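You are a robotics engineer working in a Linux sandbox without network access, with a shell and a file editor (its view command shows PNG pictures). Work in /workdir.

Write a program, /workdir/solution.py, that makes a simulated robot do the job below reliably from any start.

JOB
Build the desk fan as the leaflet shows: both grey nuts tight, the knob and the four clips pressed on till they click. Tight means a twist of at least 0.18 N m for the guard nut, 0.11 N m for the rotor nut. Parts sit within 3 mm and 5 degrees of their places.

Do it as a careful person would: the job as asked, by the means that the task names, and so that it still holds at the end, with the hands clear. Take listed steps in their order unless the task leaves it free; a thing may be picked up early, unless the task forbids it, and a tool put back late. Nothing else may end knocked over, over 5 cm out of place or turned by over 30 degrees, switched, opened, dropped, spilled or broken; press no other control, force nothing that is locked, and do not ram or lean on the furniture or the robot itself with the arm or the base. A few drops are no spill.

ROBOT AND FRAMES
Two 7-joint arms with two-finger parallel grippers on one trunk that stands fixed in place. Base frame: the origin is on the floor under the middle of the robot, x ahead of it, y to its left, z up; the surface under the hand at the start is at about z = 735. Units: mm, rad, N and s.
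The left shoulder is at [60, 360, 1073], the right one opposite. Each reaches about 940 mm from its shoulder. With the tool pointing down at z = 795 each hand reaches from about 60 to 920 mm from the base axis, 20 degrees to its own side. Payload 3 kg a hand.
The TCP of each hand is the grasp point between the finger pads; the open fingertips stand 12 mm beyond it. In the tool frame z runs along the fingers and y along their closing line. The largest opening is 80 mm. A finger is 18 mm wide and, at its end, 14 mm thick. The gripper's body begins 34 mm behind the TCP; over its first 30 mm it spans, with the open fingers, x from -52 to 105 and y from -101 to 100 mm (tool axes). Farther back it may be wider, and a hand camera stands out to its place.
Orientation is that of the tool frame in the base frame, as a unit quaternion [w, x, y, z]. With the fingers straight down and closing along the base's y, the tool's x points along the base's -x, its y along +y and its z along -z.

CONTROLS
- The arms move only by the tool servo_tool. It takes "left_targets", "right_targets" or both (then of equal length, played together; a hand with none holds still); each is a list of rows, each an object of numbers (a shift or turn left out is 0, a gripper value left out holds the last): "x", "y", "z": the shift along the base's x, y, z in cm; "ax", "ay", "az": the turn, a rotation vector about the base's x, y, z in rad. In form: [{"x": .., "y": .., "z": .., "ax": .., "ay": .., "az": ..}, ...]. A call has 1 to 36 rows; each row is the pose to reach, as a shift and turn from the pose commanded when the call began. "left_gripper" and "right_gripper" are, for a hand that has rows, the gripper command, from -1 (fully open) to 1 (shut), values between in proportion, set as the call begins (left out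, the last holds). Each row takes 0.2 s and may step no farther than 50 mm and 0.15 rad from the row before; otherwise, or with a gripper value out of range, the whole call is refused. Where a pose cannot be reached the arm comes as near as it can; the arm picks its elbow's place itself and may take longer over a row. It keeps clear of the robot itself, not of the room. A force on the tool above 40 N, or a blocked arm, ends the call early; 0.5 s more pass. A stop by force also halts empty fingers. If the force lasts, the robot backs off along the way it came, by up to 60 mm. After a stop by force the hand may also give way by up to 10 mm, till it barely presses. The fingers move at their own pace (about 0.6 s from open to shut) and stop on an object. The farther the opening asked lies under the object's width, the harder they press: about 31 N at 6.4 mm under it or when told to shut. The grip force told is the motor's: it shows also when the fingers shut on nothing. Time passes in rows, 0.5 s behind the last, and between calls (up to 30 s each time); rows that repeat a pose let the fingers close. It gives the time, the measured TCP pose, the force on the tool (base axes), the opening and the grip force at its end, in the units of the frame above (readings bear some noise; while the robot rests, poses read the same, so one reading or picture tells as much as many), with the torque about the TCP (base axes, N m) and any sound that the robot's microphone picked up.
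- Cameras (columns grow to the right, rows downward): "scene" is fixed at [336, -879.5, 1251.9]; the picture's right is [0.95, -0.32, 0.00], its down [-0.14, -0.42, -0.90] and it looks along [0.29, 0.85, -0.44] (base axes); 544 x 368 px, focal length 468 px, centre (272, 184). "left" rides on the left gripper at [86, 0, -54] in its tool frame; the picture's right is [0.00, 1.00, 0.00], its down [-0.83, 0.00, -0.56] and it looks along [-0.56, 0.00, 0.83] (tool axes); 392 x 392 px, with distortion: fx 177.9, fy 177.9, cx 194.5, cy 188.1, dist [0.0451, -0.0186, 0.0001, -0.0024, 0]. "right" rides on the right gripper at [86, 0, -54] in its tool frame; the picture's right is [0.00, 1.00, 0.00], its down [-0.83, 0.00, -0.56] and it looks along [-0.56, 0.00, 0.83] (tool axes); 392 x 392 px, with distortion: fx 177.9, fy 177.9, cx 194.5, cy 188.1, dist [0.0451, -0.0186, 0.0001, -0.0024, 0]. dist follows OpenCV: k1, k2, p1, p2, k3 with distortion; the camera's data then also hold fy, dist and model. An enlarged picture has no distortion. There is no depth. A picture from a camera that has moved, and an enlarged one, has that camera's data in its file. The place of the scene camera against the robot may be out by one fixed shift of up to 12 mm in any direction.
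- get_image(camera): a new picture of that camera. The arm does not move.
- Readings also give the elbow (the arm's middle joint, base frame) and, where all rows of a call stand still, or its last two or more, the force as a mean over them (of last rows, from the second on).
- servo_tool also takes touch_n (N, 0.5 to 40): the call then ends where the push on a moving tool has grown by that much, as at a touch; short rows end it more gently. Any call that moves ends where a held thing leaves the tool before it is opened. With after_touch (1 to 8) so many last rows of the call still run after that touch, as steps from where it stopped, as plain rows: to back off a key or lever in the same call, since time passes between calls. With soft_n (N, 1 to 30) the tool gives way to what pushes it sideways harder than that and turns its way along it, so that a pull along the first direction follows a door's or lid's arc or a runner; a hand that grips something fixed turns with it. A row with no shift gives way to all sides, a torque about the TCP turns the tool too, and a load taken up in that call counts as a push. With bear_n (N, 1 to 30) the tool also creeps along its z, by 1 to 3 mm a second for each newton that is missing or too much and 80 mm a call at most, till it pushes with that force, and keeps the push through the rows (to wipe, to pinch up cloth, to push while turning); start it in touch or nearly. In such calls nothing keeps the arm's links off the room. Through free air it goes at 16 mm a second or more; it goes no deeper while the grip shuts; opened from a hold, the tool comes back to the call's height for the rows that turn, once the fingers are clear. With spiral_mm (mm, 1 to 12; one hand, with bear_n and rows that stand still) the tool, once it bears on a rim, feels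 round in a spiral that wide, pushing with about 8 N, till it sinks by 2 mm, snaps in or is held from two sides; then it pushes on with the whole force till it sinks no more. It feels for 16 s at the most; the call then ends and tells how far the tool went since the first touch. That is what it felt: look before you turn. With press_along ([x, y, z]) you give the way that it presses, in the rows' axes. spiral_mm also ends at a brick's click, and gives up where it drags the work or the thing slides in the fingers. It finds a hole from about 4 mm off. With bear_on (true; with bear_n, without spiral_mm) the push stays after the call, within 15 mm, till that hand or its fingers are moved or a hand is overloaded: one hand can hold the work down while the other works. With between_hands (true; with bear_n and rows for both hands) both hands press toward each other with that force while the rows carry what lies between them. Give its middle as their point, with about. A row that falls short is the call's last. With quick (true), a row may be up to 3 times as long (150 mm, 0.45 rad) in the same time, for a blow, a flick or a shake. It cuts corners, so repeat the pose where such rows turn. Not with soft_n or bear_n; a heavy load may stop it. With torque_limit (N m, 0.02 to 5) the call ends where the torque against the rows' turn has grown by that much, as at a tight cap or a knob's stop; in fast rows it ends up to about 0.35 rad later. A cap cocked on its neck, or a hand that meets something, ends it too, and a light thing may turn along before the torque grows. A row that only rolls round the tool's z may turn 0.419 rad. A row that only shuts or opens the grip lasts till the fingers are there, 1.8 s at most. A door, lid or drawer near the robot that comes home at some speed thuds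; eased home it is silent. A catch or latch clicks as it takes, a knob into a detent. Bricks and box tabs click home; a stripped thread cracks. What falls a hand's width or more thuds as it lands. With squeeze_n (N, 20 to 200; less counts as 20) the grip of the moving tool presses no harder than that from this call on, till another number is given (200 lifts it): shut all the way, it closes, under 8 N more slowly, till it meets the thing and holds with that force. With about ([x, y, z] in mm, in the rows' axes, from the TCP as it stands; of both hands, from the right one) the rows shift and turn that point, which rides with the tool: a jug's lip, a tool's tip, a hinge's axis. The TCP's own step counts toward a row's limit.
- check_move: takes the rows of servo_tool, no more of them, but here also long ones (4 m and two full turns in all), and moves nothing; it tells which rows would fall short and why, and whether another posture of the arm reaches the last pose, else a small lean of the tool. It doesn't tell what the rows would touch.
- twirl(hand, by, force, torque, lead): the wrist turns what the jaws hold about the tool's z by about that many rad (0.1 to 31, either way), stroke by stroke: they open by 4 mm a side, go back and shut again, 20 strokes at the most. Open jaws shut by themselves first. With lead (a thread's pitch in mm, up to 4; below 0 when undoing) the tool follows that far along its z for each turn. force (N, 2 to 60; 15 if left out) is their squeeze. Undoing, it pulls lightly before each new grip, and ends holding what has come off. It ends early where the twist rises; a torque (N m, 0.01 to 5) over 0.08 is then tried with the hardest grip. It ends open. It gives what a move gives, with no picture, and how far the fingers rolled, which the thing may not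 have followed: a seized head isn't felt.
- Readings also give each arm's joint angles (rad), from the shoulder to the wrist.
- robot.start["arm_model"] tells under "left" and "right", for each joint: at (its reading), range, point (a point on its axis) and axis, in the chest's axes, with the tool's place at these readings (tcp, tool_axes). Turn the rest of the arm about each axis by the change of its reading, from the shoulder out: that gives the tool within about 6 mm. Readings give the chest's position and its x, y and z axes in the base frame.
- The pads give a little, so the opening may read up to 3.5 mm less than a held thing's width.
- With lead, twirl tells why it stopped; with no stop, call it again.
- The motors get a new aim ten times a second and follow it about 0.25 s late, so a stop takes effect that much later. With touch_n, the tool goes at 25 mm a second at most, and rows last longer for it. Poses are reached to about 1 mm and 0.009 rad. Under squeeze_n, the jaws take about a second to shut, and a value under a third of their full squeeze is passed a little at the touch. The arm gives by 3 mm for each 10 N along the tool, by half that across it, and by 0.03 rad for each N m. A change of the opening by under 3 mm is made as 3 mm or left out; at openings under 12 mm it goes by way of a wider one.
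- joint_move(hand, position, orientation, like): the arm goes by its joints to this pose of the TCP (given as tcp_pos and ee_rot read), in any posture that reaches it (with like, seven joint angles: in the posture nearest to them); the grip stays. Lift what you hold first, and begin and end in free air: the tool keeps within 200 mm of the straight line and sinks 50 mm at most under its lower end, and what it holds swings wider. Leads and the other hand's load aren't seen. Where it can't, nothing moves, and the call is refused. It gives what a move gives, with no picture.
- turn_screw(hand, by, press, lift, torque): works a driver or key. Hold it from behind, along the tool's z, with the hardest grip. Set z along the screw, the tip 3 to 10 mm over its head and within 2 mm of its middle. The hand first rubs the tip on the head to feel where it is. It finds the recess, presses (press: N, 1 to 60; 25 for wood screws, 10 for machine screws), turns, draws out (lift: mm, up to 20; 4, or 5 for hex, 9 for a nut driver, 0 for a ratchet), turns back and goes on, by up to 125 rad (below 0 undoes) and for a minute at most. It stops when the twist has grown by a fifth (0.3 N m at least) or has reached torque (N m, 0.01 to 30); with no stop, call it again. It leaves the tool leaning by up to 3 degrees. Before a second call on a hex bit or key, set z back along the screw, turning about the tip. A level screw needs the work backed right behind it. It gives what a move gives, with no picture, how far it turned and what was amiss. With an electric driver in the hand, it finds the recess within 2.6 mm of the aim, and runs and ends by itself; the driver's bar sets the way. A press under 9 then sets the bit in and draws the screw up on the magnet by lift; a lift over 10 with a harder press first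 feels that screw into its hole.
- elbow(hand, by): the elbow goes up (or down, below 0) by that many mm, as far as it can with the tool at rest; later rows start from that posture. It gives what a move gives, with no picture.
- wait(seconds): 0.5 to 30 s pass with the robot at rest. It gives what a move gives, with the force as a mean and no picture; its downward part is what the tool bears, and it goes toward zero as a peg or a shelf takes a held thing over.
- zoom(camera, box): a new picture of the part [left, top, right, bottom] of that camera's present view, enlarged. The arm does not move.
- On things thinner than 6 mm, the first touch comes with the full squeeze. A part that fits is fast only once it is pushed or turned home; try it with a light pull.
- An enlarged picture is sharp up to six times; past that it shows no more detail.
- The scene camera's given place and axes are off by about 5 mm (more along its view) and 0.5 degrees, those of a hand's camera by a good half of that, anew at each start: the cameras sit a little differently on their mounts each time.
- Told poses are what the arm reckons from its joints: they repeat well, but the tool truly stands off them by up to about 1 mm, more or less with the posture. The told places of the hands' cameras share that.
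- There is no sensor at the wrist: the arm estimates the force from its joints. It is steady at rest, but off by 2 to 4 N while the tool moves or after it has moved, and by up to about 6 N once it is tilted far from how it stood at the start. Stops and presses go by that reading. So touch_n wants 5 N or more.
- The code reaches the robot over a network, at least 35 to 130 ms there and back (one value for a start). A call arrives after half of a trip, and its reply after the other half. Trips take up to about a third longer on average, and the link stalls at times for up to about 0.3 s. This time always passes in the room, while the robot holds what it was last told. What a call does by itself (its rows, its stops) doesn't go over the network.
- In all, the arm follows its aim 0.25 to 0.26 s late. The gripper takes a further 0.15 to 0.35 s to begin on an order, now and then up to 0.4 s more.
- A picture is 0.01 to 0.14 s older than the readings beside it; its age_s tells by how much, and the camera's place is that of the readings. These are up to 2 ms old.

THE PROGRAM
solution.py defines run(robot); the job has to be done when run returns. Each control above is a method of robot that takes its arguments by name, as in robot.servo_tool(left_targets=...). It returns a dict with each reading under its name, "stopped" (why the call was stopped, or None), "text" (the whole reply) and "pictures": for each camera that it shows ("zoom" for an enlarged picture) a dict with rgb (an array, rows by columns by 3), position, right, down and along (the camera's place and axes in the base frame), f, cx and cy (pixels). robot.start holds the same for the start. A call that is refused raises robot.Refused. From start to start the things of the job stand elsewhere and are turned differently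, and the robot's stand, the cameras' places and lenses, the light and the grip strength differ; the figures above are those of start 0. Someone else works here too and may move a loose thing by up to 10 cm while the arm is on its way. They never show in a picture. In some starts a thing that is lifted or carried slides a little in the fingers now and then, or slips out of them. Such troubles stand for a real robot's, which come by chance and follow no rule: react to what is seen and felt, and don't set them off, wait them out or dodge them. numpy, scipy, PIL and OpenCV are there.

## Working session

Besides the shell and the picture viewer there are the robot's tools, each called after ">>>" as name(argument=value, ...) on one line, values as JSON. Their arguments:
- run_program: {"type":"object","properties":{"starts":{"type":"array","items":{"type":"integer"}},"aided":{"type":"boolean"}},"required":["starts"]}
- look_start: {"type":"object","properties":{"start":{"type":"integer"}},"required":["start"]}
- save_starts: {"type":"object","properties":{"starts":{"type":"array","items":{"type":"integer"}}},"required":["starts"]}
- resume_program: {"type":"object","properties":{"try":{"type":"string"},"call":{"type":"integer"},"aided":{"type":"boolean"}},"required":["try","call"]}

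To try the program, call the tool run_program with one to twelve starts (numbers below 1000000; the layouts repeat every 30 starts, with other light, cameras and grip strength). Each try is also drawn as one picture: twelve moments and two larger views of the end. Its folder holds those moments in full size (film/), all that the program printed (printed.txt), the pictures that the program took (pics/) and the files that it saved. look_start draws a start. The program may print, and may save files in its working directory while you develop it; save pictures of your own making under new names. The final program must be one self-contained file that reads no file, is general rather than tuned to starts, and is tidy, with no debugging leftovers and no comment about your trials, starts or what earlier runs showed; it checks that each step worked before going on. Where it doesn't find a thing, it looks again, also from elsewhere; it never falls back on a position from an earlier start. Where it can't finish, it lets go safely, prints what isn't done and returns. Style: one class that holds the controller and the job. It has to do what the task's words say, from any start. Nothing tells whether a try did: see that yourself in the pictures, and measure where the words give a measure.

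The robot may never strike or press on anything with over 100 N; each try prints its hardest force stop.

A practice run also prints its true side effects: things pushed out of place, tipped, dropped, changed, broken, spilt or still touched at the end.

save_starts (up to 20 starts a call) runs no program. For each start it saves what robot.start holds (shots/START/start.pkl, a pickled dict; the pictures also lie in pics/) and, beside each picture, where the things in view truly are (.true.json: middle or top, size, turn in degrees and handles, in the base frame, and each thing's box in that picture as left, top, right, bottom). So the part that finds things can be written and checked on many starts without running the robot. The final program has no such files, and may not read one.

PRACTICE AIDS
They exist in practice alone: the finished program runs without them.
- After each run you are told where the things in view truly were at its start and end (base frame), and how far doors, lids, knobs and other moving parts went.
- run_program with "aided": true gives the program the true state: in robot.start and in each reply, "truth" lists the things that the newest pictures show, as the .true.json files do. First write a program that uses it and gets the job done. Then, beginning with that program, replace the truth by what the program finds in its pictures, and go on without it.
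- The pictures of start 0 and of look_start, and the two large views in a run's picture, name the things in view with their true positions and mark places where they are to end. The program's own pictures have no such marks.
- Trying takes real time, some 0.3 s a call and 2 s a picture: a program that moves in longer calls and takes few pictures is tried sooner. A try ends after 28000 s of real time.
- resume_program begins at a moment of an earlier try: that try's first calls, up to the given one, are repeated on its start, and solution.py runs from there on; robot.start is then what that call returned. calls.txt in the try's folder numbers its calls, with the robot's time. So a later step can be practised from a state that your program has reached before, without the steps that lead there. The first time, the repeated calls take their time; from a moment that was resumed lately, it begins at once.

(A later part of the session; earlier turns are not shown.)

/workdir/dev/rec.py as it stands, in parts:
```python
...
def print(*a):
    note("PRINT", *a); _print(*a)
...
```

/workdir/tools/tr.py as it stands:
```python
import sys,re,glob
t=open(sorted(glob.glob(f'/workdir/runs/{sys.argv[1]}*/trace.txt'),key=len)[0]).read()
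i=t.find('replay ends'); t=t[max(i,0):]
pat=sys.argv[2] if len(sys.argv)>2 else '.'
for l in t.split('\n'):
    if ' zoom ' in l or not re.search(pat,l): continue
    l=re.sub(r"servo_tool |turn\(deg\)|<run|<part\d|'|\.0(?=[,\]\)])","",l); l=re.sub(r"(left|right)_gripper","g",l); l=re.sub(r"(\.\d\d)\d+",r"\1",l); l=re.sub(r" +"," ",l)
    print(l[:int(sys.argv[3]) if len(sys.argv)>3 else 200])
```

>>> run_program(starts=[2,3,5,6,8,11,13,15,17,19], aided=true)

```text
start 2: the program ran to its end; ended at 826 s after 472 calls; force stops 0; side effects: none; picture: runs/037_start2/film.png
truly, at the start (base frame, mm): fan stand middle [625.0, -46.0, 826.0], turned -93.0 degrees; bowl guard middle [477.0, 155.0, 760.0], turned -3.0 degrees; shaft spacer middle [749.0, 28.0, 739.0], turned -102.0 degrees; fan rotor middle [812.0, 209.0, 746.0], turned -101.0 degrees; domed guard middle [527.0, -255.0, 758.0], turned -18.0 degrees; speed knob middle [776.0, -264.0, 743.0], turned -94.0 degrees; guard nut middle [754.0, -166.0, 741.0], turned -70.0 degrees; rotor nut middle [653.0, 70.0, 743.0], turned 73.0 degrees; guard clip middle [730.0, -241.0, 744.0], turned -142.0 degrees; guard clip middle [742.0, -21.0, 744.0], turned 98.0 degrees; guard clip middle [725.0, -318.0, 744.0], turned 74.0 degrees; guard clip middle [881.0, -374.0, 744.0], turned -52.0 degrees; suitcase wheel middle [550.0, -449.0, 741.0], turned -90.0 degrees; suitcase wheel middle [636.0, -449.0, 741.0], turned -90.0 degrees; suitcase wheel middle [550.0, -535.0, 741.0], turned -90.0 degrees; castor leg middle [744.0, -459.0, 741.0], turned -94.0 degrees
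truly, at the end (base frame, mm): fan stand middle [430.0, -40.0, 826.0], turned 42.0 degrees; bowl guard middle [414.0, -22.0, 885.0], turned 42.0 degrees; shaft spacer middle [414.0, -22.0, 880.0], turned -82.0 degrees; fan rotor middle [411.0, -25.0, 896.0], turned -99.0 degrees; domed guard middle [414.0, -22.0, 917.0], turned 42.0 degrees; speed knob middle [466.0, -80.0, 763.0], turned 38.0 degrees; rotor nut middle [414.0, -22.0, 916.0], turned 69.0 degrees; guard clip middle [513.0, -27.0, 908.0], turned -33.0 degrees; guard clip middle [315.0, -16.0, 908.0], turned 127.0 degrees; guard clip middle [420.0, 77.0, 908.0], turned 115.0 degrees; guard clip middle [409.0, -121.0, 908.0], turned 34.0 degrees; folded teal t-shirt middle [508.0, 520.0, 766.0], turned -89.0 degrees; folded grey t-shirt middle [500.0, 512.0, 745.0], turned -91.0 degrees; castor rail middle [508.0, -725.0, 756.0], turned -90.0 degrees; suitcase wheel middle [550.0, -535.0, 741.0], turned -90.0 degrees; suitcase wheel middle [550.0, -449.0, 741.0], turned -90.0 degrees
The fan is built.

start 3: the program ran to its end; ended at 858 s after 497 calls; force stops 0; side effects: none; picture: runs/037_start3/film.png
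truly, at the start (base frame, mm): fan stand middle [575.0, 24.0, 826.0], turned 2.0 degrees; bowl guard middle [590.0, 310.0, 760.0], turned 120.0 degrees; shaft spacer middle [724.0, 136.0, 739.0], turned 78.0 degrees; fan rotor middle [846.0, 310.0, 746.0], turned 144.0 degrees; domed guard middle [487.0, -186.0, 758.0], turned 159.0 degrees; speed knob middle [608.0, 151.0, 743.0], turned -159.0 degrees; guard nut middle [756.0, -61.0, 741.0], turned 97.0 degrees; rotor nut middle [849.0, -280.0, 743.0], turned 38.0 degrees; guard clip middle [676.0, -41.0, 744.0], turned 114.0 degrees; guard clip middle [652.0, -262.0, 744.0], turned 16.0 degrees; guard clip middle [698.0, -148.0, 744.0], turned 146.0 degrees; guard clip middle [746.0, -194.0, 744.0], turned 30.0 degrees; suitcase wheel middle [636.0, -349.0, 741.0], turned -90.0 degrees; suitcase wheel middle [550.0, -349.0, 741.0], turned -90.0 degrees; castor leg middle [744.0, -359.0, 741.0], turned -94.0 degrees; suitcase wheel middle [636.0, -435.0, 741.0], turned -90.0 degrees
truly, at the end (base frame, mm): fan stand middle [443.0, 9.0, 826.0], turned 117.0 degrees; bowl guard middle [420.0, -3.0, 885.0], turned 117.0 degrees; shaft spacer middle [421.0, -2.0, 880.0], turned 18.0 degrees; fan rotor middle [420.0, 2.0, 896.0], turned 140.0 degrees; domed guard middle [420.0, -2.0, 917.0], turned 117.0 degrees; speed knob middle [490.0, 34.0, 763.0], turned -109.0 degrees; guard nut middle [420.0, -2.0, 870.0], turned 65.0 degrees; rotor nut middle [420.0, -2.0, 916.0], turned 32.0 degrees; guard clip middle [514.0, -33.0, 908.0], turned 163.0 degrees; guard clip middle [326.0, 28.0, 908.0], turned -3.0 degrees; guard clip middle [450.0, 92.0, 908.0], turned 149.0 degrees; guard clip middle [390.0, -97.0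, 908.0], turned -22.0 degrees; folded teal t-shirt middle [508.0, 620.0, 766.0], turned -89.0 degrees; brush tray middle [307.0, 615.0, 744.0], turned -90.0 degrees; castor rail middle [508.0, -625.0, 756.0], turned -90.0 degrees; folded grey t-shirt middle [500.0, 612.0, 745.0], turned -91.0 degrees
Setback at 394 s: the rotor slipped out of the fingers.
The fan is built.

start 5: the program ran to its end; ended at 1412 s after 817 calls; force stops 0; side effects: none; picture: runs/037_start5/film.png
truly, at the start (base frame, mm): fan stand middle [607.0, -37.0, 826.0], turned -92.0 degrees; bowl guard middle [499.0, 173.0, 760.0], turned 40.0 degrees; shaft spacer middle [734.0, 39.0, 739.0], turned 40.0 degrees; fan rotor middle [792.0, 310.0, 746.0], turned -26.0 degrees; domed guard middle [568.0, -236.0, 758.0], turned -176.0 degrees; speed knob middle [772.0, -112.0, 743.0], turned -147.0 degrees; guard nut middle [740.0, 138.0, 741.0], turned 62.0 degrees; rotor nut middle [795.0, -350.0, 743.0], turned 40.0 degrees; guard clip middle [795.0, -223.0, 744.0], turned -166.0 degrees; guard clip middle [731.0, -204.0, 744.0], turned 27.0 degrees; guard clip middle [653.0, 62.0, 744.0], turned 11.0 degrees; guard clip middle [706.0, -305.0, 744.0], turned -119.0 degrees; suitcase wheel middle [550.0, -399.0, 741.0], turned -90.0 degrees; suitcase wheel middle [636.0, -399.0, 741.0], turned -90.0 degrees; suitcase wheel middle [550.0, -485.0, 741.0], turned -90.0 degrees
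truly, at the end (base frame, mm): fan stand middle [436.0, -12.0, 826.0], turned 30.0 degrees; bowl guard middle [424.0, 9.0, 885.0], turned 30.0 degrees; shaft spacer middle [424.0, 10.0, 880.0], turned 30.0 degrees; fan rotor middle [425.0, 6.0, 896.0], turned -31.0 degrees; domed guard middle [423.0, 10.0, 917.0], turned -150.0 degrees; speed knob middle [462.0, -58.0, 763.0], turned -39.0 degrees; guard nut middle [424.0, 10.0, 870.0], turned 34.0 degrees; rotor nut middle [424.0, 10.0, 916.0], turned 35.0 degrees; guard clip middle [398.0, -86.0, 908.0], turned -92.0 degrees; guard clip middle [519.0, -17.0, 908.0], turned 101.0 degrees; guard clip middle [328.0, 35.0, 908.0], turned 131.0 degrees; folded teal t-shirt middle [508.0, 570.0, 766.0], turned -89.0 degrees; brush tray middle [307.0, 565.0, 744.0], turned -90.0 degrees; folded grey t-shirt middle [500.0, 562.0, 745.0], turned -91.0 degrees; castor rail middle [508.0, -675.0, 756.0], turned -90.0 degrees; suitcase wheel middle [550.0, -485.0, 741.0], turned -90.0 degrees
Setback at 614 s: the rotor nut doesn't get tight.
Setback at 764 s: the rotor nut doesn't get tight.
Setback at 913 s: the rotor nut doesn't get tight.
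Setback at 1063 s: the rotor nut doesn't get tight.
The fan is built.

start 6: the program ran to its end; ended at 1027 s after 632 calls; force stops 0; side effects: none; picture: runs/037_start6/film.png
truly, at the start (base frame, mm): fan stand middle [576.0, 38.0, 826.0], turned 36.0 degrees; bowl guard middle [482.0, 280.0, 760.0], turned 22.0 degrees; shaft spacer middle [747.0, -102.0, 739.0], turned -23.0 degrees; fan rotor middle [821.0, 291.0, 746.0], turned 82.0 degrees; domed guard middle [469.0, -186.0, 758.0], turned 86.0 degrees; speed knob middle [793.0, 112.0, 743.0], turned 150.0 degrees; guard nut middle [745.0, -183.0, 741.0], turned -88.0 degrees; rotor nut middle [736.0, -39.0, 743.0], turned 97.0 degrees; guard clip middle [786.0, -4.0, 744.0], turned -1.0 degrees; guard clip middle [653.0, -233.0, 744.0], turned 138.0 degrees; guard clip middle [689.0, -107.0, 744.0], turned -92.0 degrees; guard clip middle [600.0, -240.0, 744.0], turned 121.0 degrees; suitcase wheel middle [550.0, -399.0, 741.0], turned -90.0 degrees; suitcase wheel middle [636.0, -399.0, 741.0], turned -90.0 degrees; castor leg middle [744.0, -409.0, 741.0], turned -94.0 degrees; suitcase wheel middle [550.0, -485.0, 741.0], turned -90.0 degrees
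truly, at the end (base frame, mm): fan stand middle [442.0, 5.0, 826.0], turned 73.0 degrees; bowl guard middle [418.0, 12.0, 885.0], turned -17.0 degrees; shaft spacer middle [418.0, 12.0, 880.0], turned -23.0 degrees; fan rotor middle [421.0, 15.0, 896.0], turned 86.0 degrees; domed guard middle [418.0, 11.0, 917.0], turned 73.0 degrees; speed knob middle [493.0, -10.0, 763.0], turned -24.0 degrees; guard nut middle [418.0, 12.0, 870.0], turned -115.0 degrees; rotor nut middle [418.0, 12.0, 916.0], turned 80.0 degrees; guard clip middle [464.0, -76.0, 908.0], turned 95.0 degrees; guard clip middle [372.0, 99.0, 908.0], turned -104.0 degrees; guard clip middle [505.0, 58.0, 908.0], turned 38.0 degrees; guard clip middle [330.0, -34.0, 908.0], turned 137.0 degrees; folded teal t-shirt middle [508.0, 570.0, 766.0], turned -89.0 degrees; brush tray middle [307.0, 565.0, 744.0], turned -90.0 degrees; folded grey t-shirt middle [500.0, 562.0, 745.0], turned -91.0 degrees; castor rail middle [508.0, -675.0, 756.0], turned -90.0 degrees
Setback at 325 s: the spacer slipped out of the fingers.
Setback at 606 s: the part slipped out of the fingers.
Setback at 780 s: the dome sits badly in the fingers.
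The fan is built.

start 8: the program ran to its end; ended at 789 s after 452 calls; force stops 0; side effects: none; picture: runs/037_start8/film.png
truly, at the start (base frame, mm): fan stand middle [571.0, 3.0, 826.0], turned -6.0 degrees; bowl guard middle [454.0, 211.0, 760.0], turned -107.0 degrees; shaft spacer middle [675.0, 106.0, 739.0], turned 10.0 degrees; fan rotor middle [789.0, 227.0, 746.0], turned -73.0 degrees; domed guard middle [492.0, -208.0, 758.0], turned -107.0 degrees; speed knob middle [785.0, 81.0, 743.0], turned -169.0 degrees; guard nut middle [749.0, -24.0, 741.0], turned -162.0 degrees; rotor nut middle [677.0, -60.0, 743.0], turned -167.0 degrees; guard clip middle [805.0, -130.0, 744.0], turned 130.0 degrees; guard clip middle [658.0, -192.0, 744.0], turned -51.0 degrees; guard clip middle [726.0, 67.0, 744.0], turned 40.0 degrees; guard clip middle [710.0, -116.0, 744.0], turned 50.0 degrees; suitcase wheel middle [550.0, -399.0, 741.0], turned -90.0 degrees; suitcase wheel middle [636.0, -399.0, 741.0], turned -90.0 degrees; castor leg middle [744.0, -409.0, 741.0], turned -94.0 degrees; suitcase wheel middle [550.0, -485.0, 741.0], turned -90.0 degrees
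truly, at the end (base frame, mm): fan stand middle [445.0, -2.0, 826.0], turned 70.0 degrees; bowl guard middle [421.0, 7.0, 885.0], turned -110.0 degrees; shaft spacer middle [422.0, 7.0, 880.0], turned 12.0 degrees; fan rotor middle [420.0, 3.0, 896.0], turned -73.0 degrees; domed guard middle [422.0, 8.0, 917.0], turned -110.0 degrees; speed knob middle [495.0, -20.0, 763.0], turned 25.0 degrees; guard nut middle [421.0, 7.0, 870.0], turned 169.0 degrees; rotor nut middle [421.0, 7.0, 916.0], turned -176.0 degrees; guard clip middle [463.0, -83.0, 908.0], turned -127.0 degrees; guard clip middle [511.0, 48.0, 908.0], turned 142.0 degrees; guard clip middle [332.0, -35.0, 908.0], turned -160.0 degrees; guard clip middle [380.0, 96.0, 908.0], turned 63.0 degrees; folded teal t-shirt middle [508.0, 570.0, 766.0], turned -89.0 degrees; brush tray middle [307.0, 565.0, 744.0], turned -90.0 degrees; folded grey t-shirt middle [500.0, 562.0, 745.0], turned -91.0 degrees; castor rail middle [508.0, -675.0, 756.0], turned -90.0 degrees
The fan is built.

start 11: the program ran to its end; ended at 967 s after 546 calls; force stops 0; side effects: none; picture: runs/037_start11/film.png
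truly, at the start (base frame, mm): fan stand middle [603.0, 106.0, 826.0], turned -96.0 degrees; bowl guard middle [571.0, 306.0, 760.0], turned 28.0 degrees; shaft spacer middle [775.0, 216.0, 739.0], turned -179.0 degrees; fan rotor middle [796.0, 421.0, 746.0], turned -152.0 degrees; domed guard middle [457.0, -128.0, 758.0], turned -130.0 degrees; speed knob middle [730.0, 283.0, 743.0], turned -67.0 degrees; guard nut middle [661.0, -96.0, 741.0], turned 78.0 degrees; rotor nut middle [789.0, -239.0, 743.0], turned 113.0 degrees; guard clip middle [784.0, -52.0, 744.0], turned 135.0 degrees; guard clip middle [728.0, 178.0, 744.0], turned -55.0 degrees; guard clip middle [724.0, -237.0, 744.0], turned 70.0 degrees; guard clip middle [619.0, -13.0, 744.0], turned 44.0 degrees
truly, at the end (base frame, mm): fan stand middle [421.0, 63.0, 826.0], turned 124.0 degrees; bowl guard middle [400.0, 48.0, 885.0], turned 35.0 degrees; shaft spacer middle [400.0, 50.0, 880.0], turned 169.0 degrees; fan rotor middle [397.0, 52.0, 896.0], turned -170.0 degrees; domed guard middle [400.0, 49.0, 917.0], turned -146.0 degrees; speed knob middle [464.0, 93.0, 763.0], turned -44.0 degrees; guard nut middle [400.0, 49.0, 870.0], turned 35.0 degrees; rotor nut middle [400.0, 49.0, 916.0], turned 91.0 degrees; guard clip middle [497.0, 30.0, 908.0], turned -22.0 degrees; guard clip middle [303.0, 67.0, 908.0], turned 47.0 degrees; guard clip middle [418.0, 146.0, 908.0], turned 83.0 degrees; guard clip middle [382.0, -49.0, 908.0], turned -68.0 degrees; folded teal t-shirt middle [508.0, 670.0, 766.0], turned -89.0 degrees; castor rail middle [508.0, -575.0, 756.0], turned -90.0 degrees; folded grey t-shirt middle [500.0, 662.0, 745.0], turned -91.0 degrees; suitcase wheel middle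 [550.0, -385.0, 741.0], turned -90.0 degrees
Setback at 217 s: the guard nut isn't where it was.
The fan is built.

start 13: the program ran to its end; ended at 970 s after 603 calls; force stops 0; side effects: none; picture: runs/037_start13/film.png
truly, at the start (base frame, mm): fan stand middle [693.0, -70.0, 826.0], turned -89.0 degrees; bowl guard middle [542.0, 146.0, 760.0], turned -66.0 degrees; shaft spacer middle [834.0, -56.0, 739.0], turned -147.0 degrees; fan rotor middle [814.0, 242.0, 746.0], turned -171.0 degrees; domed guard middle [596.0, -257.0, 758.0], turned -89.0 degrees; speed knob middle [564.0, -39.0, 743.0], turned -107.0 degrees; guard nut middle [825.0, -257.0, 741.0], turned -57.0 degrees; rotor nut middle [885.0, -379.0, 743.0], turned -18.0 degrees; guard clip middle [786.0, -371.0, 744.0], turned 50.0 degrees; guard clip middle [719.0, -223.0, 744.0], turned -174.0 degrees; guard clip middle [829.0, -104.0, 744.0], turned 1.0 degrees; guard clip middle [720.0, -298.0, 744.0], turned 166.0 degrees; suitcase wheel middle [600.0, -449.0, 741.0], turned -90.0 degrees; suitcase wheel middle [686.0, -449.0, 741.0], turned -90.0 degrees; suitcase wheel middle [600.0, -535.0, 741.0], turned -90.0 degrees; suitcase wheel middle [686.0, -535.0, 741.0], turned -90.0 degrees
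truly, at the end (base frame, mm): fan stand middle [400.0, 5.0, 826.0], turned 29.0 degrees; bowl guard middle [389.0, 26.0, 885.0], turned -61.0 degrees; shaft spacer middle [388.0, 26.0, 880.0], turned -174.0 degrees; fan rotor middle [385.0, 29.0, 896.0], turned 175.0 degrees; domed guard middle [388.0, 27.0, 917.0], turned -61.0 degrees; speed knob middle [426.0, -41.0, 763.0], turned -112.0 degrees; guard nut middle [388.0, 27.0, 870.0], turned -53.0 degrees; rotor nut middle [388.0, 27.0, 916.0], turned -27.0 degrees; guard clip middle [294.0, 54.0, 908.0], turned -65.0 degrees; guard clip middle [416.0, 121.0, 908.0], turned -168.0 degrees; guard clip middle [361.0, -69.0, 908.0], turned -106.0 degrees; guard clip middle [484.0, -1.0, 908.0], turned -83.0 degrees; brush tray middle [357.0, 515.0, 744.0], turned -90.0 degrees; folded teal t-shirt middle [558.0, 520.0, 766.0], turned -89.0 degrees; folded grey t-shirt middle [550.0, 512.0, 745.0], turned -91.0 degrees; castor rail middle [558.0, -725.0, 756.0], turned -90.0 degrees
Setback at 497 s: the rotor nut isn't on the fan.
The fan is built.

start 15: the program ran to its end; ended at 774 s after 456 calls; force stops 0; side effects: none; picture: runs/037_start15/film.png
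truly, at the start (base frame, mm): fan stand middle [601.0, 35.0, 826.0], turned -83.0 degrees; bowl guard middle [573.0, 235.0, 760.0], turned 155.0 degrees; shaft spacer middle [716.0, 2.0, 739.0], turned -125.0 degrees; fan rotor middle [852.0, 252.0, 746.0], turned -161.0 degrees; domed guard middle [542.0, -177.0, 758.0], turned 75.0 degrees; speed knob middle [778.0, 108.0, 743.0], turned 114.0 degrees; guard nut middle [717.0, -209.0, 741.0], turned 60.0 degrees; rotor nut middle [735.0, -82.0, 743.0], turned 30.0 degrees; guard clip middle [797.0, -293.0, 744.0], turned -29.0 degrees; guard clip middle [758.0, 15.0, 744.0], turned -105.0 degrees; guard clip middle [785.0, -155.0, 744.0], turned 65.0 degrees; guard clip middle [719.0, 166.0, 744.0], turned -108.0 degrees; suitcase wheel middle [636.0, -399.0, 741.0], turned -90.0 degrees; suitcase wheel middle [550.0, -399.0, 741.0], turned -90.0 degrees; castor leg middle [744.0, -409.0, 741.0], turned -94.0 degrees; folded teal t-shirt middle [508.0, 570.0, 766.0], turned -89.0 degrees
truly, at the end (base frame, mm): fan stand middle [437.0, 9.0, 826.0], turned 131.0 degrees; bowl guard middle [418.0, -7.0, 885.0], turned 131.0 degrees; shaft spacer middle [419.0, -7.0, 880.0], turned -130.0 degrees; fan rotor middle [415.0, -5.0, 896.0], turned -163.0 degrees; domed guard middle [418.0, -6.0, 917.0], turned 41.0 degrees; speed knob middle [477.0, 45.0, 763.0], turned -14.0 degrees; guard nut middle [418.0, -7.0, 870.0], turned 46.0 degrees; rotor nut middle [418.0, -7.0, 916.0], turned 26.0 degrees; guard clip middle [411.0, -105.0, 908.0], turned -101.0 degrees; guard clip middle [319.0, 0.0, 908.0], turned -132.0 degrees; guard clip middle [517.0, -13.0, 908.0], turned -89.0 degrees; guard clip middle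 [425.0, 92.0, 908.0], turned -93.0 degrees; folded teal t-shirt middle [508.0, 570.0, 766.0], turned -89.0 degrees; brush tray middle [307.0, 565.0, 744.0], turned -90.0 degrees; folded grey t-shirt middle [500.0, 562.0, 745.0], turned -91.0 degrees; castor rail middle [508.0, -675.0, 756.0], turned -90.0 degrees
The fan is built.

start 17: the program ran to its end; ended at 887 s after 498 calls; force stops 0; side effects: none; picture: runs/037_start17/film.png
truly, at the start (base frame, mm): fan stand middle [632.0, 54.0, 826.0], turned -93.0 degrees; bowl guard middle [530.0, 265.0, 760.0], turned 180.0 degrees; shaft spacer middle [572.0, 151.0, 739.0], turned -153.0 degrees; fan rotor middle [720.0, 295.0, 746.0], turned -86.0 degrees; domed guard middle [566.0, -161.0, 758.0], turned -142.0 degrees; speed knob middle [798.0, -43.0, 743.0], turned -16.0 degrees; guard nut middle [750.0, -139.0, 741.0], turned -101.0 degrees; rotor nut middle [694.0, 187.0, 743.0], turned -152.0 degrees; guard clip middle [765.0, -204.0, 744.0], turned -17.0 degrees; guard clip middle [795.0, 28.0, 744.0], turned 141.0 degrees; guard clip middle [470.0, 46.0, 744.0], turned -57.0 degrees; guard clip middle [777.0, 189.0, 744.0], turned -53.0 degrees; suitcase wheel middle [550.0, -349.0, 741.0], turned -90.0 degrees; suitcase wheel middle [636.0, -349.0, 741.0], turned -90.0 degrees; castor leg middle [744.0, -359.0, 741.0], turned -94.0 degrees; folded teal t-shirt middle [508.0, 620.0, 766.0], turned -89.0 degrees
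truly, at the end (base frame, mm): fan stand middle [372.0, -58.0, 826.0], turned 118.0 degrees; bowl guard middle [351.0, -69.0, 885.0], turned -152.0 degrees; shaft spacer middle [350.0, -69.0, 880.0], turned -158.0 degrees; fan rotor middle [347.0, -72.0, 896.0], turned -93.0 degrees; domed guard middle [351.0, -69.0, 917.0], turned -152.0 degrees; speed knob middle [419.0, -33.0, 763.0], turned -180.0 degrees; guard nut middle [350.0, -69.0, 870.0], turned -133.0 degrees; rotor nut middle [350.0, -69.0, 916.0], turned -158.0 degrees; guard clip middle [380.0, 25.0, 908.0], turned 68.0 degrees; guard clip middle [445.0, -98.0, 908.0], turned -45.0 degrees; guard clip middle [322.0, -164.0, 908.0], turned -96.0 degrees; guard clip middle [256.0, -40.0, 908.0], turned -92.0 degrees; folded teal t-shirt middle [508.0, 620.0, 766.0], turned -89.0 degrees; brush tray middle [307.0, 615.0, 744.0], turned -90.0 degrees; castor rail middle [508.0, -625.0, 756.0], turned -90.0 degrees; folded grey t-shirt middle [500.0, 612.0, 745.0], turned -91.0 degrees
Setback at 740 s: no room to put the clip down.
The fan is built.

start 19: the program ran to its end; ended at 872 s after 517 calls; force stops 0; side effects: none; picture: runs/037_start19/film.png
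truly, at the start (base frame, mm): fan stand middle [603.0, -63.0, 826.0], turned -92.0 degrees; bowl guard middle [438.0, 140.0, 760.0], turned -176.0 degrees; shaft spacer middle [771.0, -190.0, 739.0], turned 55.0 degrees; fan rotor middle [789.0, 214.0, 746.0], turned -19.0 degrees; domed guard middle [567.0, -228.0, 758.0], turned 1.0 degrees; speed knob middle [694.0, 64.0, 743.0], turned 26.0 degrees; guard nut middle [773.0, 65.0, 741.0], turned -26.0 degrees; rotor nut middle [794.0, -50.0, 743.0], turned -16.0 degrees; guard clip middle [768.0, 1.0, 744.0], turned -166.0 degrees; guard clip middle [682.0, -242.0, 744.0], turned 6.0 degrees; guard clip middle [496.0, -345.0, 744.0], turned -15.0 degrees; guard clip middle [666.0, -355.0, 744.0], turned 86.0 degrees; suitcase wheel middle [550.0, -449.0, 741.0], turned -90.0 degrees; suitcase wheel middle [636.0, -449.0, 741.0], turned -90.0 degrees; castor leg middle [744.0, -459.0, 741.0], turned -94.0 degrees; suitcase wheel middle [550.0, -535.0, 741.0], turned -90.0 degrees
truly, at the end (base frame, mm): fan stand middle [404.0, -59.0, 826.0], turned -36.0 degrees; bowl guard middle [418.0, -39.0, 885.0], turned -126.0 degrees; shaft spacer middle [418.0, -39.0, 880.0], turned 1.0 degrees; fan rotor middle [420.0, -42.0, 896.0], turned -15.0 degrees; domed guard middle [419.0, -39.0, 917.0], turned -36.0 degrees; speed knob middle [373.0, -102.0, 763.0], turned -179.0 degrees; guard nut middle [418.0, -39.0, 870.0], turned -90.0 degrees; rotor nut middle [418.0, -39.0, 916.0], turned -18.0 degrees; guard clip middle [320.0, -55.0, 908.0], turned -128.0 degrees; guard clip middle [434.0, -137.0, 908.0], turned 105.0 degrees; guard clip middle [516.0, -24.0, 908.0], turned -71.0 degrees; folded teal t-shirt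 middle [508.0, 520.0, 766.0], turned -89.0 degrees; brush tray middle [307.0, 515.0, 744.0], turned -90.0 degrees; folded grey t-shirt middle [500.0, 512.0, 745.0], turned -91.0 degrees; castor rail middle [508.0, -725.0, 756.0], turned -90.0 degrees; suitcase wheel middle [550.0, -535.0, 741.0], turned -90.0 degrees
Setback at 136 s: the bowl isn't where it was.
The fan is built.
```

```bash
cd /workdir; cp -r src src_037; python tools/tr.py 037_start5 "tighten|TRUE rotor nut|HEIGHT rotor|PRINT|LOWERED rotor nut" 250 | awk '/LOWERED rotor nut/{f=1} f' | grep -v "regrip_nut" | sed -E 's/<fit<<module>|<tighten<fit|<fit//' | cut -c1-190 | head -48
```

```text
 LOWERED rotor nut True [ 0.12 -0.06 180.1 ]
 TRUE rotor nut [424 9 923] yaw 36 tilt 0
 HEIGHT rotor nut 7.12
c268 t=462.5 r n=4 {g: -0.05} travel | [423.7, 9.4, 977.2] F [0.4, -2.7, 0.1] M [0.29, 0.02, -0.03] w 42.1 0.0 | 
c271 t=473.2 r n=18 {g: 1.0} roll | [423.7, 8.8, 922.3] F [-0.6, -0.1, 2.4] M [-0.19, -0.06, -0.18] w 27.0 28.5 | 
c274 t=483.2 r n=18 {g: 1.0} roll | [424.9, 7.7, 922.5] F [3.1, -2.1, 0.4] M [0.16, 0.01, -0.13] w 27.0 29.3 | 
c277 t=493.3 r n=18 {g: 1.0} roll | [424.7, 8.3, 922.5] F [-1.3, -1.6, -0.1] M [0.18, -0.18, -0.06] w 27.0 28.7 | 
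c280 t=503.1 r n=18 {g: 1.0} roll | [424.7, 8.3, 921.9] F [-0.2, -2.9, 0.9] M [0.27, -0.14, -0.01] w 27.0 28.8 | 
c284 t=514.3 r n=18 {g: 1.0} roll | [424.7, 8, 922.7] F [2.5, -2.5, 0.7] M [0.08, -0.02, -0.09] w 27.0 28.8 | 
c287 t=524.1 r n=18 {g: 1.0} roll | [424.6, 8.8, 922.9] F [2.8, -0.6, -1.1] M [-0.01, -0.02, -0.02] w 26.8 28.7 | 
c290 t=534.0 r n=18 {g: 1.0} roll | [424.5, 8.5, 922.4] F [-1.3, 1.1, 1.3] M [-0.08, -0.11, -0.1] w 26.8 28.7 | 
c293 t=568.3 twirl r n=0 {by: 12, force: 20, torque: 0.08, lead: 0.2} tighten | [424.3, 8.8, 922.3] F [-0.4, -1.5, 0.3] M [0.2, -0.18, -0.14] w 42.4 0.0 | STOP the twist at the wrist rose to
c296 t=573.0 r n=5 {g: 1.0} tighten | [423.9, 8.8, 923.4] F [-0.7, -2.1, -0.9] M [0.17, -0.16, -0.22] w 27.0 29.2 | 
c297 t=574.6 r n=4 {bear_n: 3} roll | [423.9, 8.9, 923.3] F [1.8, -5.7, 1.1] M [0.29, -0.05, 0.03] w 27.0 29.3 | 
c298 t=576.1 r n=4 {bear_n: 3} roll | [423.8, 9.4, 923.2] F [1.1, 0.2, 4.2] M [0.14, -0.07, 0.1] w 26.8 29.1 | 
c299 t=577.5 r n=4 {bear_n: 3} roll | [423.9, 9, 923] F [-0.6, -2.1, 2.6] M [0.02, 0.02, 0.01] w 26.8 29.3 | 
c300 t=579.0 r n=4 {bear_n: 3} roll | [423.9, 9.1, 923] F [-0.1, -3.5, 2.7] M [0.23, -0.05, 0.1] w 26.8 28.9 | 
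c301 t=580.5 r n=4 {bear_n: 3} roll | [424, 9.1, 923] F [0.6, -1.4, 5.1] M [0.05, -0.07, 0.24] w 26.8 29.0 | 
c302 t=582.4 r n=4 {g: -0.05} tighten | [423.8, 9.2, 921.3] F [-0.9, -0.3, 2.2] M [0, -0.23, -0.15] w 41.9 0.1 | 
c303 t=583.4 r n=2 lift | [423.8, 9, 925.9] F [-0.6, -1.1, 1.6] M [0.06, -0.13, -0.25] w 41.9 0.0 | 
c306 t=588.2 r n=5 {g: 1.0} tighten | [423.9, 8.7, 923] F [-1.9, -0.7, 0.7] M [-0.06, -0.28, -0.11] w 27.0 29.0 | 
c307 t=589.6 r n=4 {bear_n: 6} roll | [423.9, 8.9, 922.7] F [-1.7, -3.9, 3.8] M [0.32, -0.04, -0.02] w 27.0 29.2 | 
c308 t=591.1 r n=4 {bear_n: 6} roll | [424, 9.2, 922.3] F [0.7, -1.6, 4.6] M [0.17, -0.07, 0.25] w 26.8 29.3 | 
c309 t=592.5 r n=4 {bear_n: 6} roll | [424.1, 9.2, 921.8] F [0.4, -0.5, 6.1] M [0.11, -0.01, 0.11] w 27.0 29.2 | 
c310 t=594.0 r n=4 {bear_n: 6} roll | [423.9, 9.2, 921.4] F [-0.5, -2.3, 5.9] M [0.14, -0.08, 0.24] w 27.3 29.0 | 
c311 t=595.5 r n=4 {bear_n: 6} roll | [424, 9.2, 920.9] F [-0.9, -2.1, 6.2] M [0.17, -0.18, -0.02] w 27.0 29.2 | 
c312 t=597.7 r n=4 {g: -0.05} tighten | [424, 9.2, 921] F [-0.7, -1.6, 0.7] M [0.15, -0.16, -0.16] w 42.1 0.0 | 
c313 t=598.8 r n=2 lift | [423.8, 9, 922.4] F [0.6, -0.9, -1] M [0.12, -0.06, -0.13] w 42.1 0.1 | 
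c316 t=603.8 r n=5 {g: 1.0} tighten | [423.7, 9, 923.3] F [1.3, -1.3, 0.9] M [0.11, -0.12, -0.14] w 27.0 28.7 | 
c317 t=605.2 r n=4 {bear_n: 9} roll | [424.1, 8.9, 922.4] F [-0.8, -2.4, 7.6] M [0.19, -0.17, 0.04] w 27.0 29.2 | 
c318 t=606.6 r n=4 {bear_n: 9} roll | [424, 9.2, 921.9] F [1.6, -0.9, 9.5] M [0, -0.06, 0.22] w 26.8 29.0 | 
c319 t=608.1 r n=4 {bear_n: 9} roll | [424.1, 9.2, 921.3] F [-0.8, -1.9, 7.4] M [0.16, -0.12, 0.22] w 27.0 29.5 | 
c320 t=609.5 r n=4 {bear_n: 9} roll | [424.3, 9.5, 921] F [-1.1, -0.7, 9.4] M [-0.04, -0.2, 0.18] w 27.3 29.4 | 
c321 t=611.0 r n=4 {bear_n: 9} roll | [424.2, 9.2, 921] F [0.6, -0.8, 9] M [0.04, 0.03, 0.08] w 27.0 28.9 | 
c322 t=613.3 r n=4 {g: -0.05} tighten | [424.2, 9.2, 921.1] F [0.9, -0.9, -0.2] M [0.13, 0.03, -0.17] w 42.1 0.0 | 
c323 t=614.3 r n=2 lift | [423.7, 8.3, 921] F [-0.1, 0.1, 0.9] M [-0.01, -0.06, -0.08] w 42.1 0.1 | 
PRINT Setback at 614 s: the rotor nut doesnt get tight.
 TRUE rotor nut [424 9 916] yaw 35 tilt 0
 HEIGHT rotor nut -0.46
c377 t=700.1 r n=14 {g: -0.05} travel | [423.6, 9.1, 976.7] F [-0.7, -0.2, -0.2] M [0.03, -0.15, -0.15] w 42.1 0.1 | 
c380 t=717.1 twirl r n=0 {by: 12, force: 20, torque: 0.08, lead: 0.2} tighten | [424.1, 8.9, 923.9] F [-0.5, -1.7, 0.6] M [0.07, -0.12, -0.05] w 42.9 0.0 | STOP the twist at the wrist rose t
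c383 t=721.8 r n=5 {g: 1.0} tighten | [423.5, 9.6, 923.6] F [1.1, -2, 0.5] M [0.22, 0.12, -0.14] w 26.5 28.7 | 
c384 t=723.3 r n=4 {bear_n: 3} roll | [423.5, 9.8, 923.6] F [-0.8, -1.3, 3.7] M [0, -0.01, -0.02] w 26.5 28.4 | 
c385 t=724.7 r n=4 {bear_n: 3} roll | [423.7, 10, 923.5] F [0.5, -1.7, 0.4] M [0.06, -0.03, 0.21] w 26.8 29.1 | 
c386 t=726.2 r n=4 {bear_n: 3} roll | [423.9, 9.5, 923.4] F [1.5, 1, 2.6] M [-0.13, -0.04, 0.28] w 27.0 28.9 | 
c387 t=727.7 r n=4 {bear_n: 3} roll | [423.8, 9.1, 923.2] F [-0.5, -1.3, 2.2] M [0, -0.09, 0.15] w 27.0 28.6 | 
c388 t=729.1 r n=4 {bear_n: 3} roll | [423.8, 9.1, 923] F [-0.6, -0.8, 1.3] M [0.05, -0.07, 0.02] w 26.8 29.1 | 
c389 t=731.0 r n=4 {g: -0.05} tighten | [423.8, 9.1, 923] F [-0.5, -0.3, 1] M [0.04, -0.08, -0.12] w 41.9 0.1 | 
```

```bash
cd /workdir && for s in 2 3 5 6 8 11 13 15 17 19; do echo -n "$s: "; grep -E "bear_n.*roll<tighten|STEP fit (guard|rotor) nut" runs/037_start$s/trace.txt | sed -E 's/.*STEP fit (guard|rotor) nut.*/\1/; s/.*M \[[^,]*,[^,]*, ([^]]*)\].*/\1/' | tr '\n' ' ' | cut -c1-420; echo; done
```

```text
2: guard 0.17 0.55 0.23 0.54 0.81 rotor 0.15 0.24 0.33 0.44 0.26 

3: guard 0.27 0.13 0.4 0.69 0.49 rotor 0.22 0.07 0.06 0.43 0.48 

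5: guard 0.07 0.17 0.27 0.1 0.21 0.56 0.59 0.35 0.11 -0.06 0.07 0.07 0.4 0.36 0.29 rotor 0.03 0.1 0.01 0.1 0.24 -0.02 0.25 0.11 0.24 -0.02 0.04 0.22 0.22 0.18 0.08 -0.02 0.21 0.28 0.15 0.02 0.12 0.21 0.11 0.16 0.09 0.02 0.09 0.33 0.24 0.01 0.14 0.24 0.24 0.04 -0.01 0.0 0.11 0.23 0.07 0.03 0.0 0.13 0.1 0.06 0.07 -0.09 0.16 0.14 0.11 0.09 0.09 0.14 0.19 0.15 0.07 0.0 0.1 0.22 0.22 0.09 0.09 0.27 0.32 0.18 0.12 

6: guard 0.09 0.44 0.26 0.49 0.5 rotor 0.06 0.18 0.03 0.22 0.09 0.18 0.12 0.14 0.23 0.12 0.09 0.0 0.12 0.15 0.02 0.22 0.12 0.32 0.1 0.02 0.11 0.26 0.31 0.17 0.07 0.0 0.56 

8: guard 0.39 0.45 0.54 0.47 0.23 rotor 0.18 0.12 0.31 0.29 0.38 

11: guard 0.49 0.61 0.41 0.81 0.43 rotor 0.08 0.19 0.15 0.23 0.47 

13: guard 0.26 0.34 0.25 0.15 0.55 rotor 0.01 0.11 0.03 0.19 0.24 0.24 0.07 0.3 0.38 0.22 

15: guard 0.43 0.47 0.34 0.74 0.44 rotor 0.29 0.23 0.13 0.12 0.33 

17: guard 0.35 0.64 0.83 0.65 0.7 rotor 0.11 0.12 0.3 0.29 0.42 

19: guard 0.13 0.13 0.17 0.24 0.23 0.77 0.6 0.59 0.34 0.48 rotor 0.03 0.12 0.36 0.07 -0.16 0.22 0.26 0.22 0.18 0.22 
```

```bash
cd /workdir && grep -h " twirl " runs/037_start*/trace.txt | sed -E 's/\{.*\| STOP//' | cut -c1-260 | head -30; grep -h " twirl " runs/0[12]*/trace.txt | grep -v "'torque': 0.08" | sed -E 's/\| \[.*\| STOP//' | cut -c1-330 | head; python - <<'EOF'
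import re,glob,numpy as np
for d in sorted(glob.glob('/workdir/runs/037_*')):
    out=[];cur=None
    for l in open(d+'/trace.txt'):
        m=re.search(r'STEP fit (guard|rotor) nut',l)
        if m: cur={'n':m.group(1),'open':[],'shut':[],'turn':[],'back':[]};out.append(cur)
        m=re.search(r'M \[[^,]*,[^,]*, ([^]]*)\] w (\S+)',l)
        if m and cur and 'tighten' in l:
            z=float(m.group(1))
            k='turn' if 'bear_n' in l else 'shut' if "n=18" in l else 'back' if 'regrip' in l else 'open'
            cur[k].append(z)
    print(d[-7:],' | '.join(c['n']+' '+' '.join('%s %.2f(%.2f)'%(k,np.mean(c[k]),np.std(c[k])) for k in('shut','back','open','turn')) for c in out))
EOF
```

```text
c240 t=444.6 twirl r n=0  the twist at the wrist rose to the torque asked for | fingers rolled: 3.962 strokes: 6 stopped: the twist at the wrist rose to the torque asked for
c354 t=697.7 twirl r n=0  the twist at the wrist rose to the torque asked for | fingers rolled: 4.485 strokes: 6 stopped: the twist at the wrist rose to the torque asked for
c177 t=310.1 twirl r n=0  the twist at the wrist rose to the torque asked for | fingers rolled: 4.643 strokes: 4 stopped: the twist at the wrist rose to the torque asked for
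c407 t=697.7 twirl r n=0  the twist at the wrist rose to the torque asked for | fingers rolled: 4.294 strokes: 6 stopped: the twist at the wrist rose to the torque asked for
c158 t=289.6 twirl r n=0  the twist at the wrist rose to the torque asked for | fingers rolled: 4.102 strokes: 4 stopped: the twist at the wrist rose to the torque asked for
c271 t=521.1 twirl r n=0  the twist at the wrist rose to the torque asked for | fingers rolled: 4.381 strokes: 4 stopped: the twist at the wrist rose to the torque asked for
c170 t=339.0 twirl r n=0  the twist at the wrist rose to the torque asked for | fingers rolled: 4.224 strokes: 9 stopped: the twist at the wrist rose to the torque asked for
c286 t=571.5 twirl l n=0  the twist at the wrist rose to the torque asked for | fingers rolled: 4.381 strokes: 4 stopped: the twist at the wrist rose to the torque asked for
c188 t=354.9 twirl l n=0  the twist at the wrist rose to the torque asked for | fingers rolled: 4.643 strokes: 6 stopped: the twist at the wrist rose to the torque asked for
c313 t=604.6 twirl r n=0  the twist at the wrist rose to the torque asked for | fingers rolled: 3.944 strokes: 4 stopped: the twist at the wrist rose to the torque asked for
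c160 t=301.9 twirl r n=0  the twist at the wrist rose to the torque asked for | fingers rolled: 4.625 strokes: 4 stopped: the twist at the wrist rose to the torque asked for
c280 t=540.3 twirl l n=0  the twist at the wrist rose to the torque asked for | fingers rolled: 4.451 strokes: 4 stopped: the twist at the wrist rose to the torque asked for
c170 t=314.7 twirl r n=0  the twist at the wrist rose to the torque asked for | fingers rolled: 4.102 strokes: 4 stopped: the twist at the wrist rose to the torque asked for
c317 t=607.5 twirl r n=0  the twist at the wrist rose to the torque asked for | fingers rolled: 4.363 strokes: 4 stopped: the twist at the wrist rose to the torque asked for
c158 t=297.3 twirl l n=0  the twist at the wrist rose to the torque asked for | fingers rolled: 4.643 strokes: 4 stopped: the twist at the wrist rose to the torque asked for
c293 t=568.3 twirl r n=0  the twist at the wrist rose to the torque asked for | fingers rolled: 3.927 strokes: 4 stopped: the twist at the wrist rose to the torque asked for
c380 t=717.1 twirl r n=0  the twist at the wrist rose to the torque asked for | fingers rolled: 0.035 strokes: 2 stopped: the twist at the wrist rose to the torque asked for
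c469 t=867.1 twirl r n=0  the twist at the wrist rose to the torque asked for | fingers rolled: 0.017 strokes: 2 stopped: the twist at the wrist rose to the torque asked for
c556 t=1016.8 twirl r n=0  the twist at the wrist rose to the torque asked for | fingers rolled: 0.0 strokes: 2 stopped: the twist at the wrist rose to the torque asked for
c644 t=1165.3 twirl r n=0  the twist at the wrist rose to the torque asked for | fingers rolled: 0.0 strokes: 2 stopped: the twist at the wrist rose to the torque asked for
c156 t=286.2 twirl r n=0  the twist at the wrist rose to the torque asked for | fingers rolled: 4.677 strokes: 4 stopped: the twist at the wrist rose to the torque asked for
c300 t=569.0 twirl r n=0  the twist at the wrist rose to the torque asked for | fingers rolled: 4.381 strokes: 4 stopped: the twist at the wrist rose to the torque asked for
c383 t=704.6 twirl r n=0  the twist at the wrist rose to the torque asked for | fingers rolled: 0.0 strokes: 2 stopped: the twist at the wrist rose to the torque asked for
c156 t=292.1 twirl r n=0  the twist at the wrist rose to the torque asked for | fingers rolled: 4.102 strokes: 4 stopped: the twist at the wrist rose to the torque asked for
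c270 t=531.7 twirl r n=0  the twist at the wrist rose to the torque asked for | fingers rolled: 4.189 strokes: 4 stopped: the twist at the wrist rose to the torque asked for
c53 t=72.3 twirl r n=0 {'by': 3, 'force': 15, 'torque': 0.2, 'lead': 1.5} run<run<<module> | [563.1, -97.3, 887.4] F [-2.4, 1.0, 1.6] M [-0.05, -0.34, -0.1] w 74.2 0.1  | fingers rolled: 3.002 strokes: 3
c55 t=98.0 twirl r n=0 {'by': 3, 'force': 15, 'torque': 0.2, 'lead': 1.5} run<run<<module> | [562.2, -96.9, 886.9] F [-1.3, -0.3, 0.8] M [-0.04, -0.35, 0.12] w 73.9 0.0  | fingers rolled: 3.002 strokes: 3
c57 t=123.2 twirl r n=0 {'by': 3, 'force': 15, 'torque': 0.2, 'lead': 1.5} run<run<<module> | [563.0, -97.4, 886.9] F [-3.0, 2.5, 0.5] M [-0.38, -0.31, -0.02] w 73.9 0.2  | fingers rolled: 3.002 strokes: 3
c155 t=222.6 twirl r n=0 {'by': 3, 'force': 20, 'torque': 0.2, 'lead': 1.25} run<run<<module>  the twist at the wrist rose to the torque asked for | fingers rolled: 2.269 strokes: 3 stopped: the twist at the wrist rose to the torque asked for
c157 t=236.3 twirl r n=0 {'by': 3, 'force': 20, 'torque': 0.3, 'lead': 1.25} run<run<<module>  the twist at the wrist rose to the torque asked for | fingers rolled: 0.017 strokes: 2 stopped: the twist at the wrist rose to the torque asked for
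c155 t=222.6 twirl r n=0 {'by': 3, 'force': 20, 'torque': 0.2, 'lead': 1.25} part4<run<run  the twist at the wrist rose to the torque asked for | fingers rolled: 2.269 strokes: 3 stopped: the twist at the wrist rose to the torque asked for
c157 t=236.3 twirl r n=0 {'by': 3, 'force': 20, 'torque': 0.3, 'lead': 1.25} part4<run<run  the twist at the wrist rose to the torque asked for | fingers rolled: 0.017 strokes: 2 stopped: the twist at the wrist rose to the torque asked for
c155 t=222.6 twirl r n=0 {'by': 3, 'force': 20, 'torque': 0.2, 'lead': 1.25} part4<run<run  the twist at the wrist rose to the torque asked for | fingers rolled: 2.269 strokes: 3 stopped: the twist at the wrist rose to the torque asked for
c157 t=236.3 twirl r n=0 {'by': 3, 'force': 20, 'torque': 0.3, 'lead': 1.25} part4<run<run  the twist at the wrist rose to the torque asked for | fingers rolled: 0.017 strokes: 2 stopped: the twist at the wrist rose to the torque asked for
c155 t=222.6 twirl r n=0 {'by': 3, 'force': 20, 'torque': 0.2, 'lead': 1.25} part4<run<run  the twist at the wrist rose to the torque asked for | fingers rolled: 2.269 strokes: 3 stopped: the twist at the wrist rose to the torque asked for
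start11 guard shut 0.06(0.05) back 0.05(0.08) open -0.03(0.07) turn 0.55(0.15) | rotor shut 0.07(0.07) back 0.04(0.11) open -0.01(0.11) turn 0.22(0.13)
start13 guard shut -0.03(0.05) back -0.06(0.05) open -0.04(0.11) turn 0.31(0.13) | rotor shut -0.02(0.03) back -0.07(0.06) open -0.07(0.06) turn 0.18(0.11)
start15 guard shut 0.03(0.11) back 0.07(0.08) open 0.09(0.06) turn 0.48(0.14) | rotor shut -0.03(0.07) back 0.00(0.08) open 0.01(0.14) turn 0.22(0.08)
start17 guard shut 0.05(0.03) back 0.08(0.09) open 0.01(0.07) turn 0.63(0.16) | rotor shut -0.03(0.03) back -0.01(0.06) open -0.04(0.09) turn 0.25(0.12)
start19 guard shut -0.09(0.06) back -0.05(0.06) open -0.06(0.09) turn 0.37(0.22) | rotor shut -0.04(0.13) back -0.06(0.07) open -0.10(0.08) turn 0.15(0.14)
_start2 guard shut 0.05(0.03) back 0.10(0.07) open 0.06(0.04) turn 0.46(0.23) | rotor shut 0.11(0.10) back 0.04(0.07) open 0.03(0.03) turn 0.28(0.10)
_start3 guard shut 0.04(0.06) back 0.05(0.05) open 0.04(0.08) turn 0.40(0.19) | rotor shut 0.05(0.07) back 0.04(0.07) open 0.07(0.04) turn 0.25(0.18)
_start5 guard shut -0.12(0.10) back -0.16(0.08) open -0.18(0.11) turn 0.24(0.18) | rotor shut -0.07(0.06) back -0.10(0.06) open -0.12(0.06) turn 0.12(0.09)
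_start6 guard shut 0.00(0.06) back -0.01(0.06) open 0.02(0.04) turn 0.36(0.16) | rotor shut -0.07(0.06) back -0.06(0.05) open -0.07(0.08) turn 0.15(0.12)
_start8 guard shut 0.04(0.03) back 0.02(0.09) open -0.03(0.09) turn 0.42(0.10) | rotor shut 0.04(0.04) back 0.01(0.08) open 0.01(0.05) turn 0.26(0.09)
```

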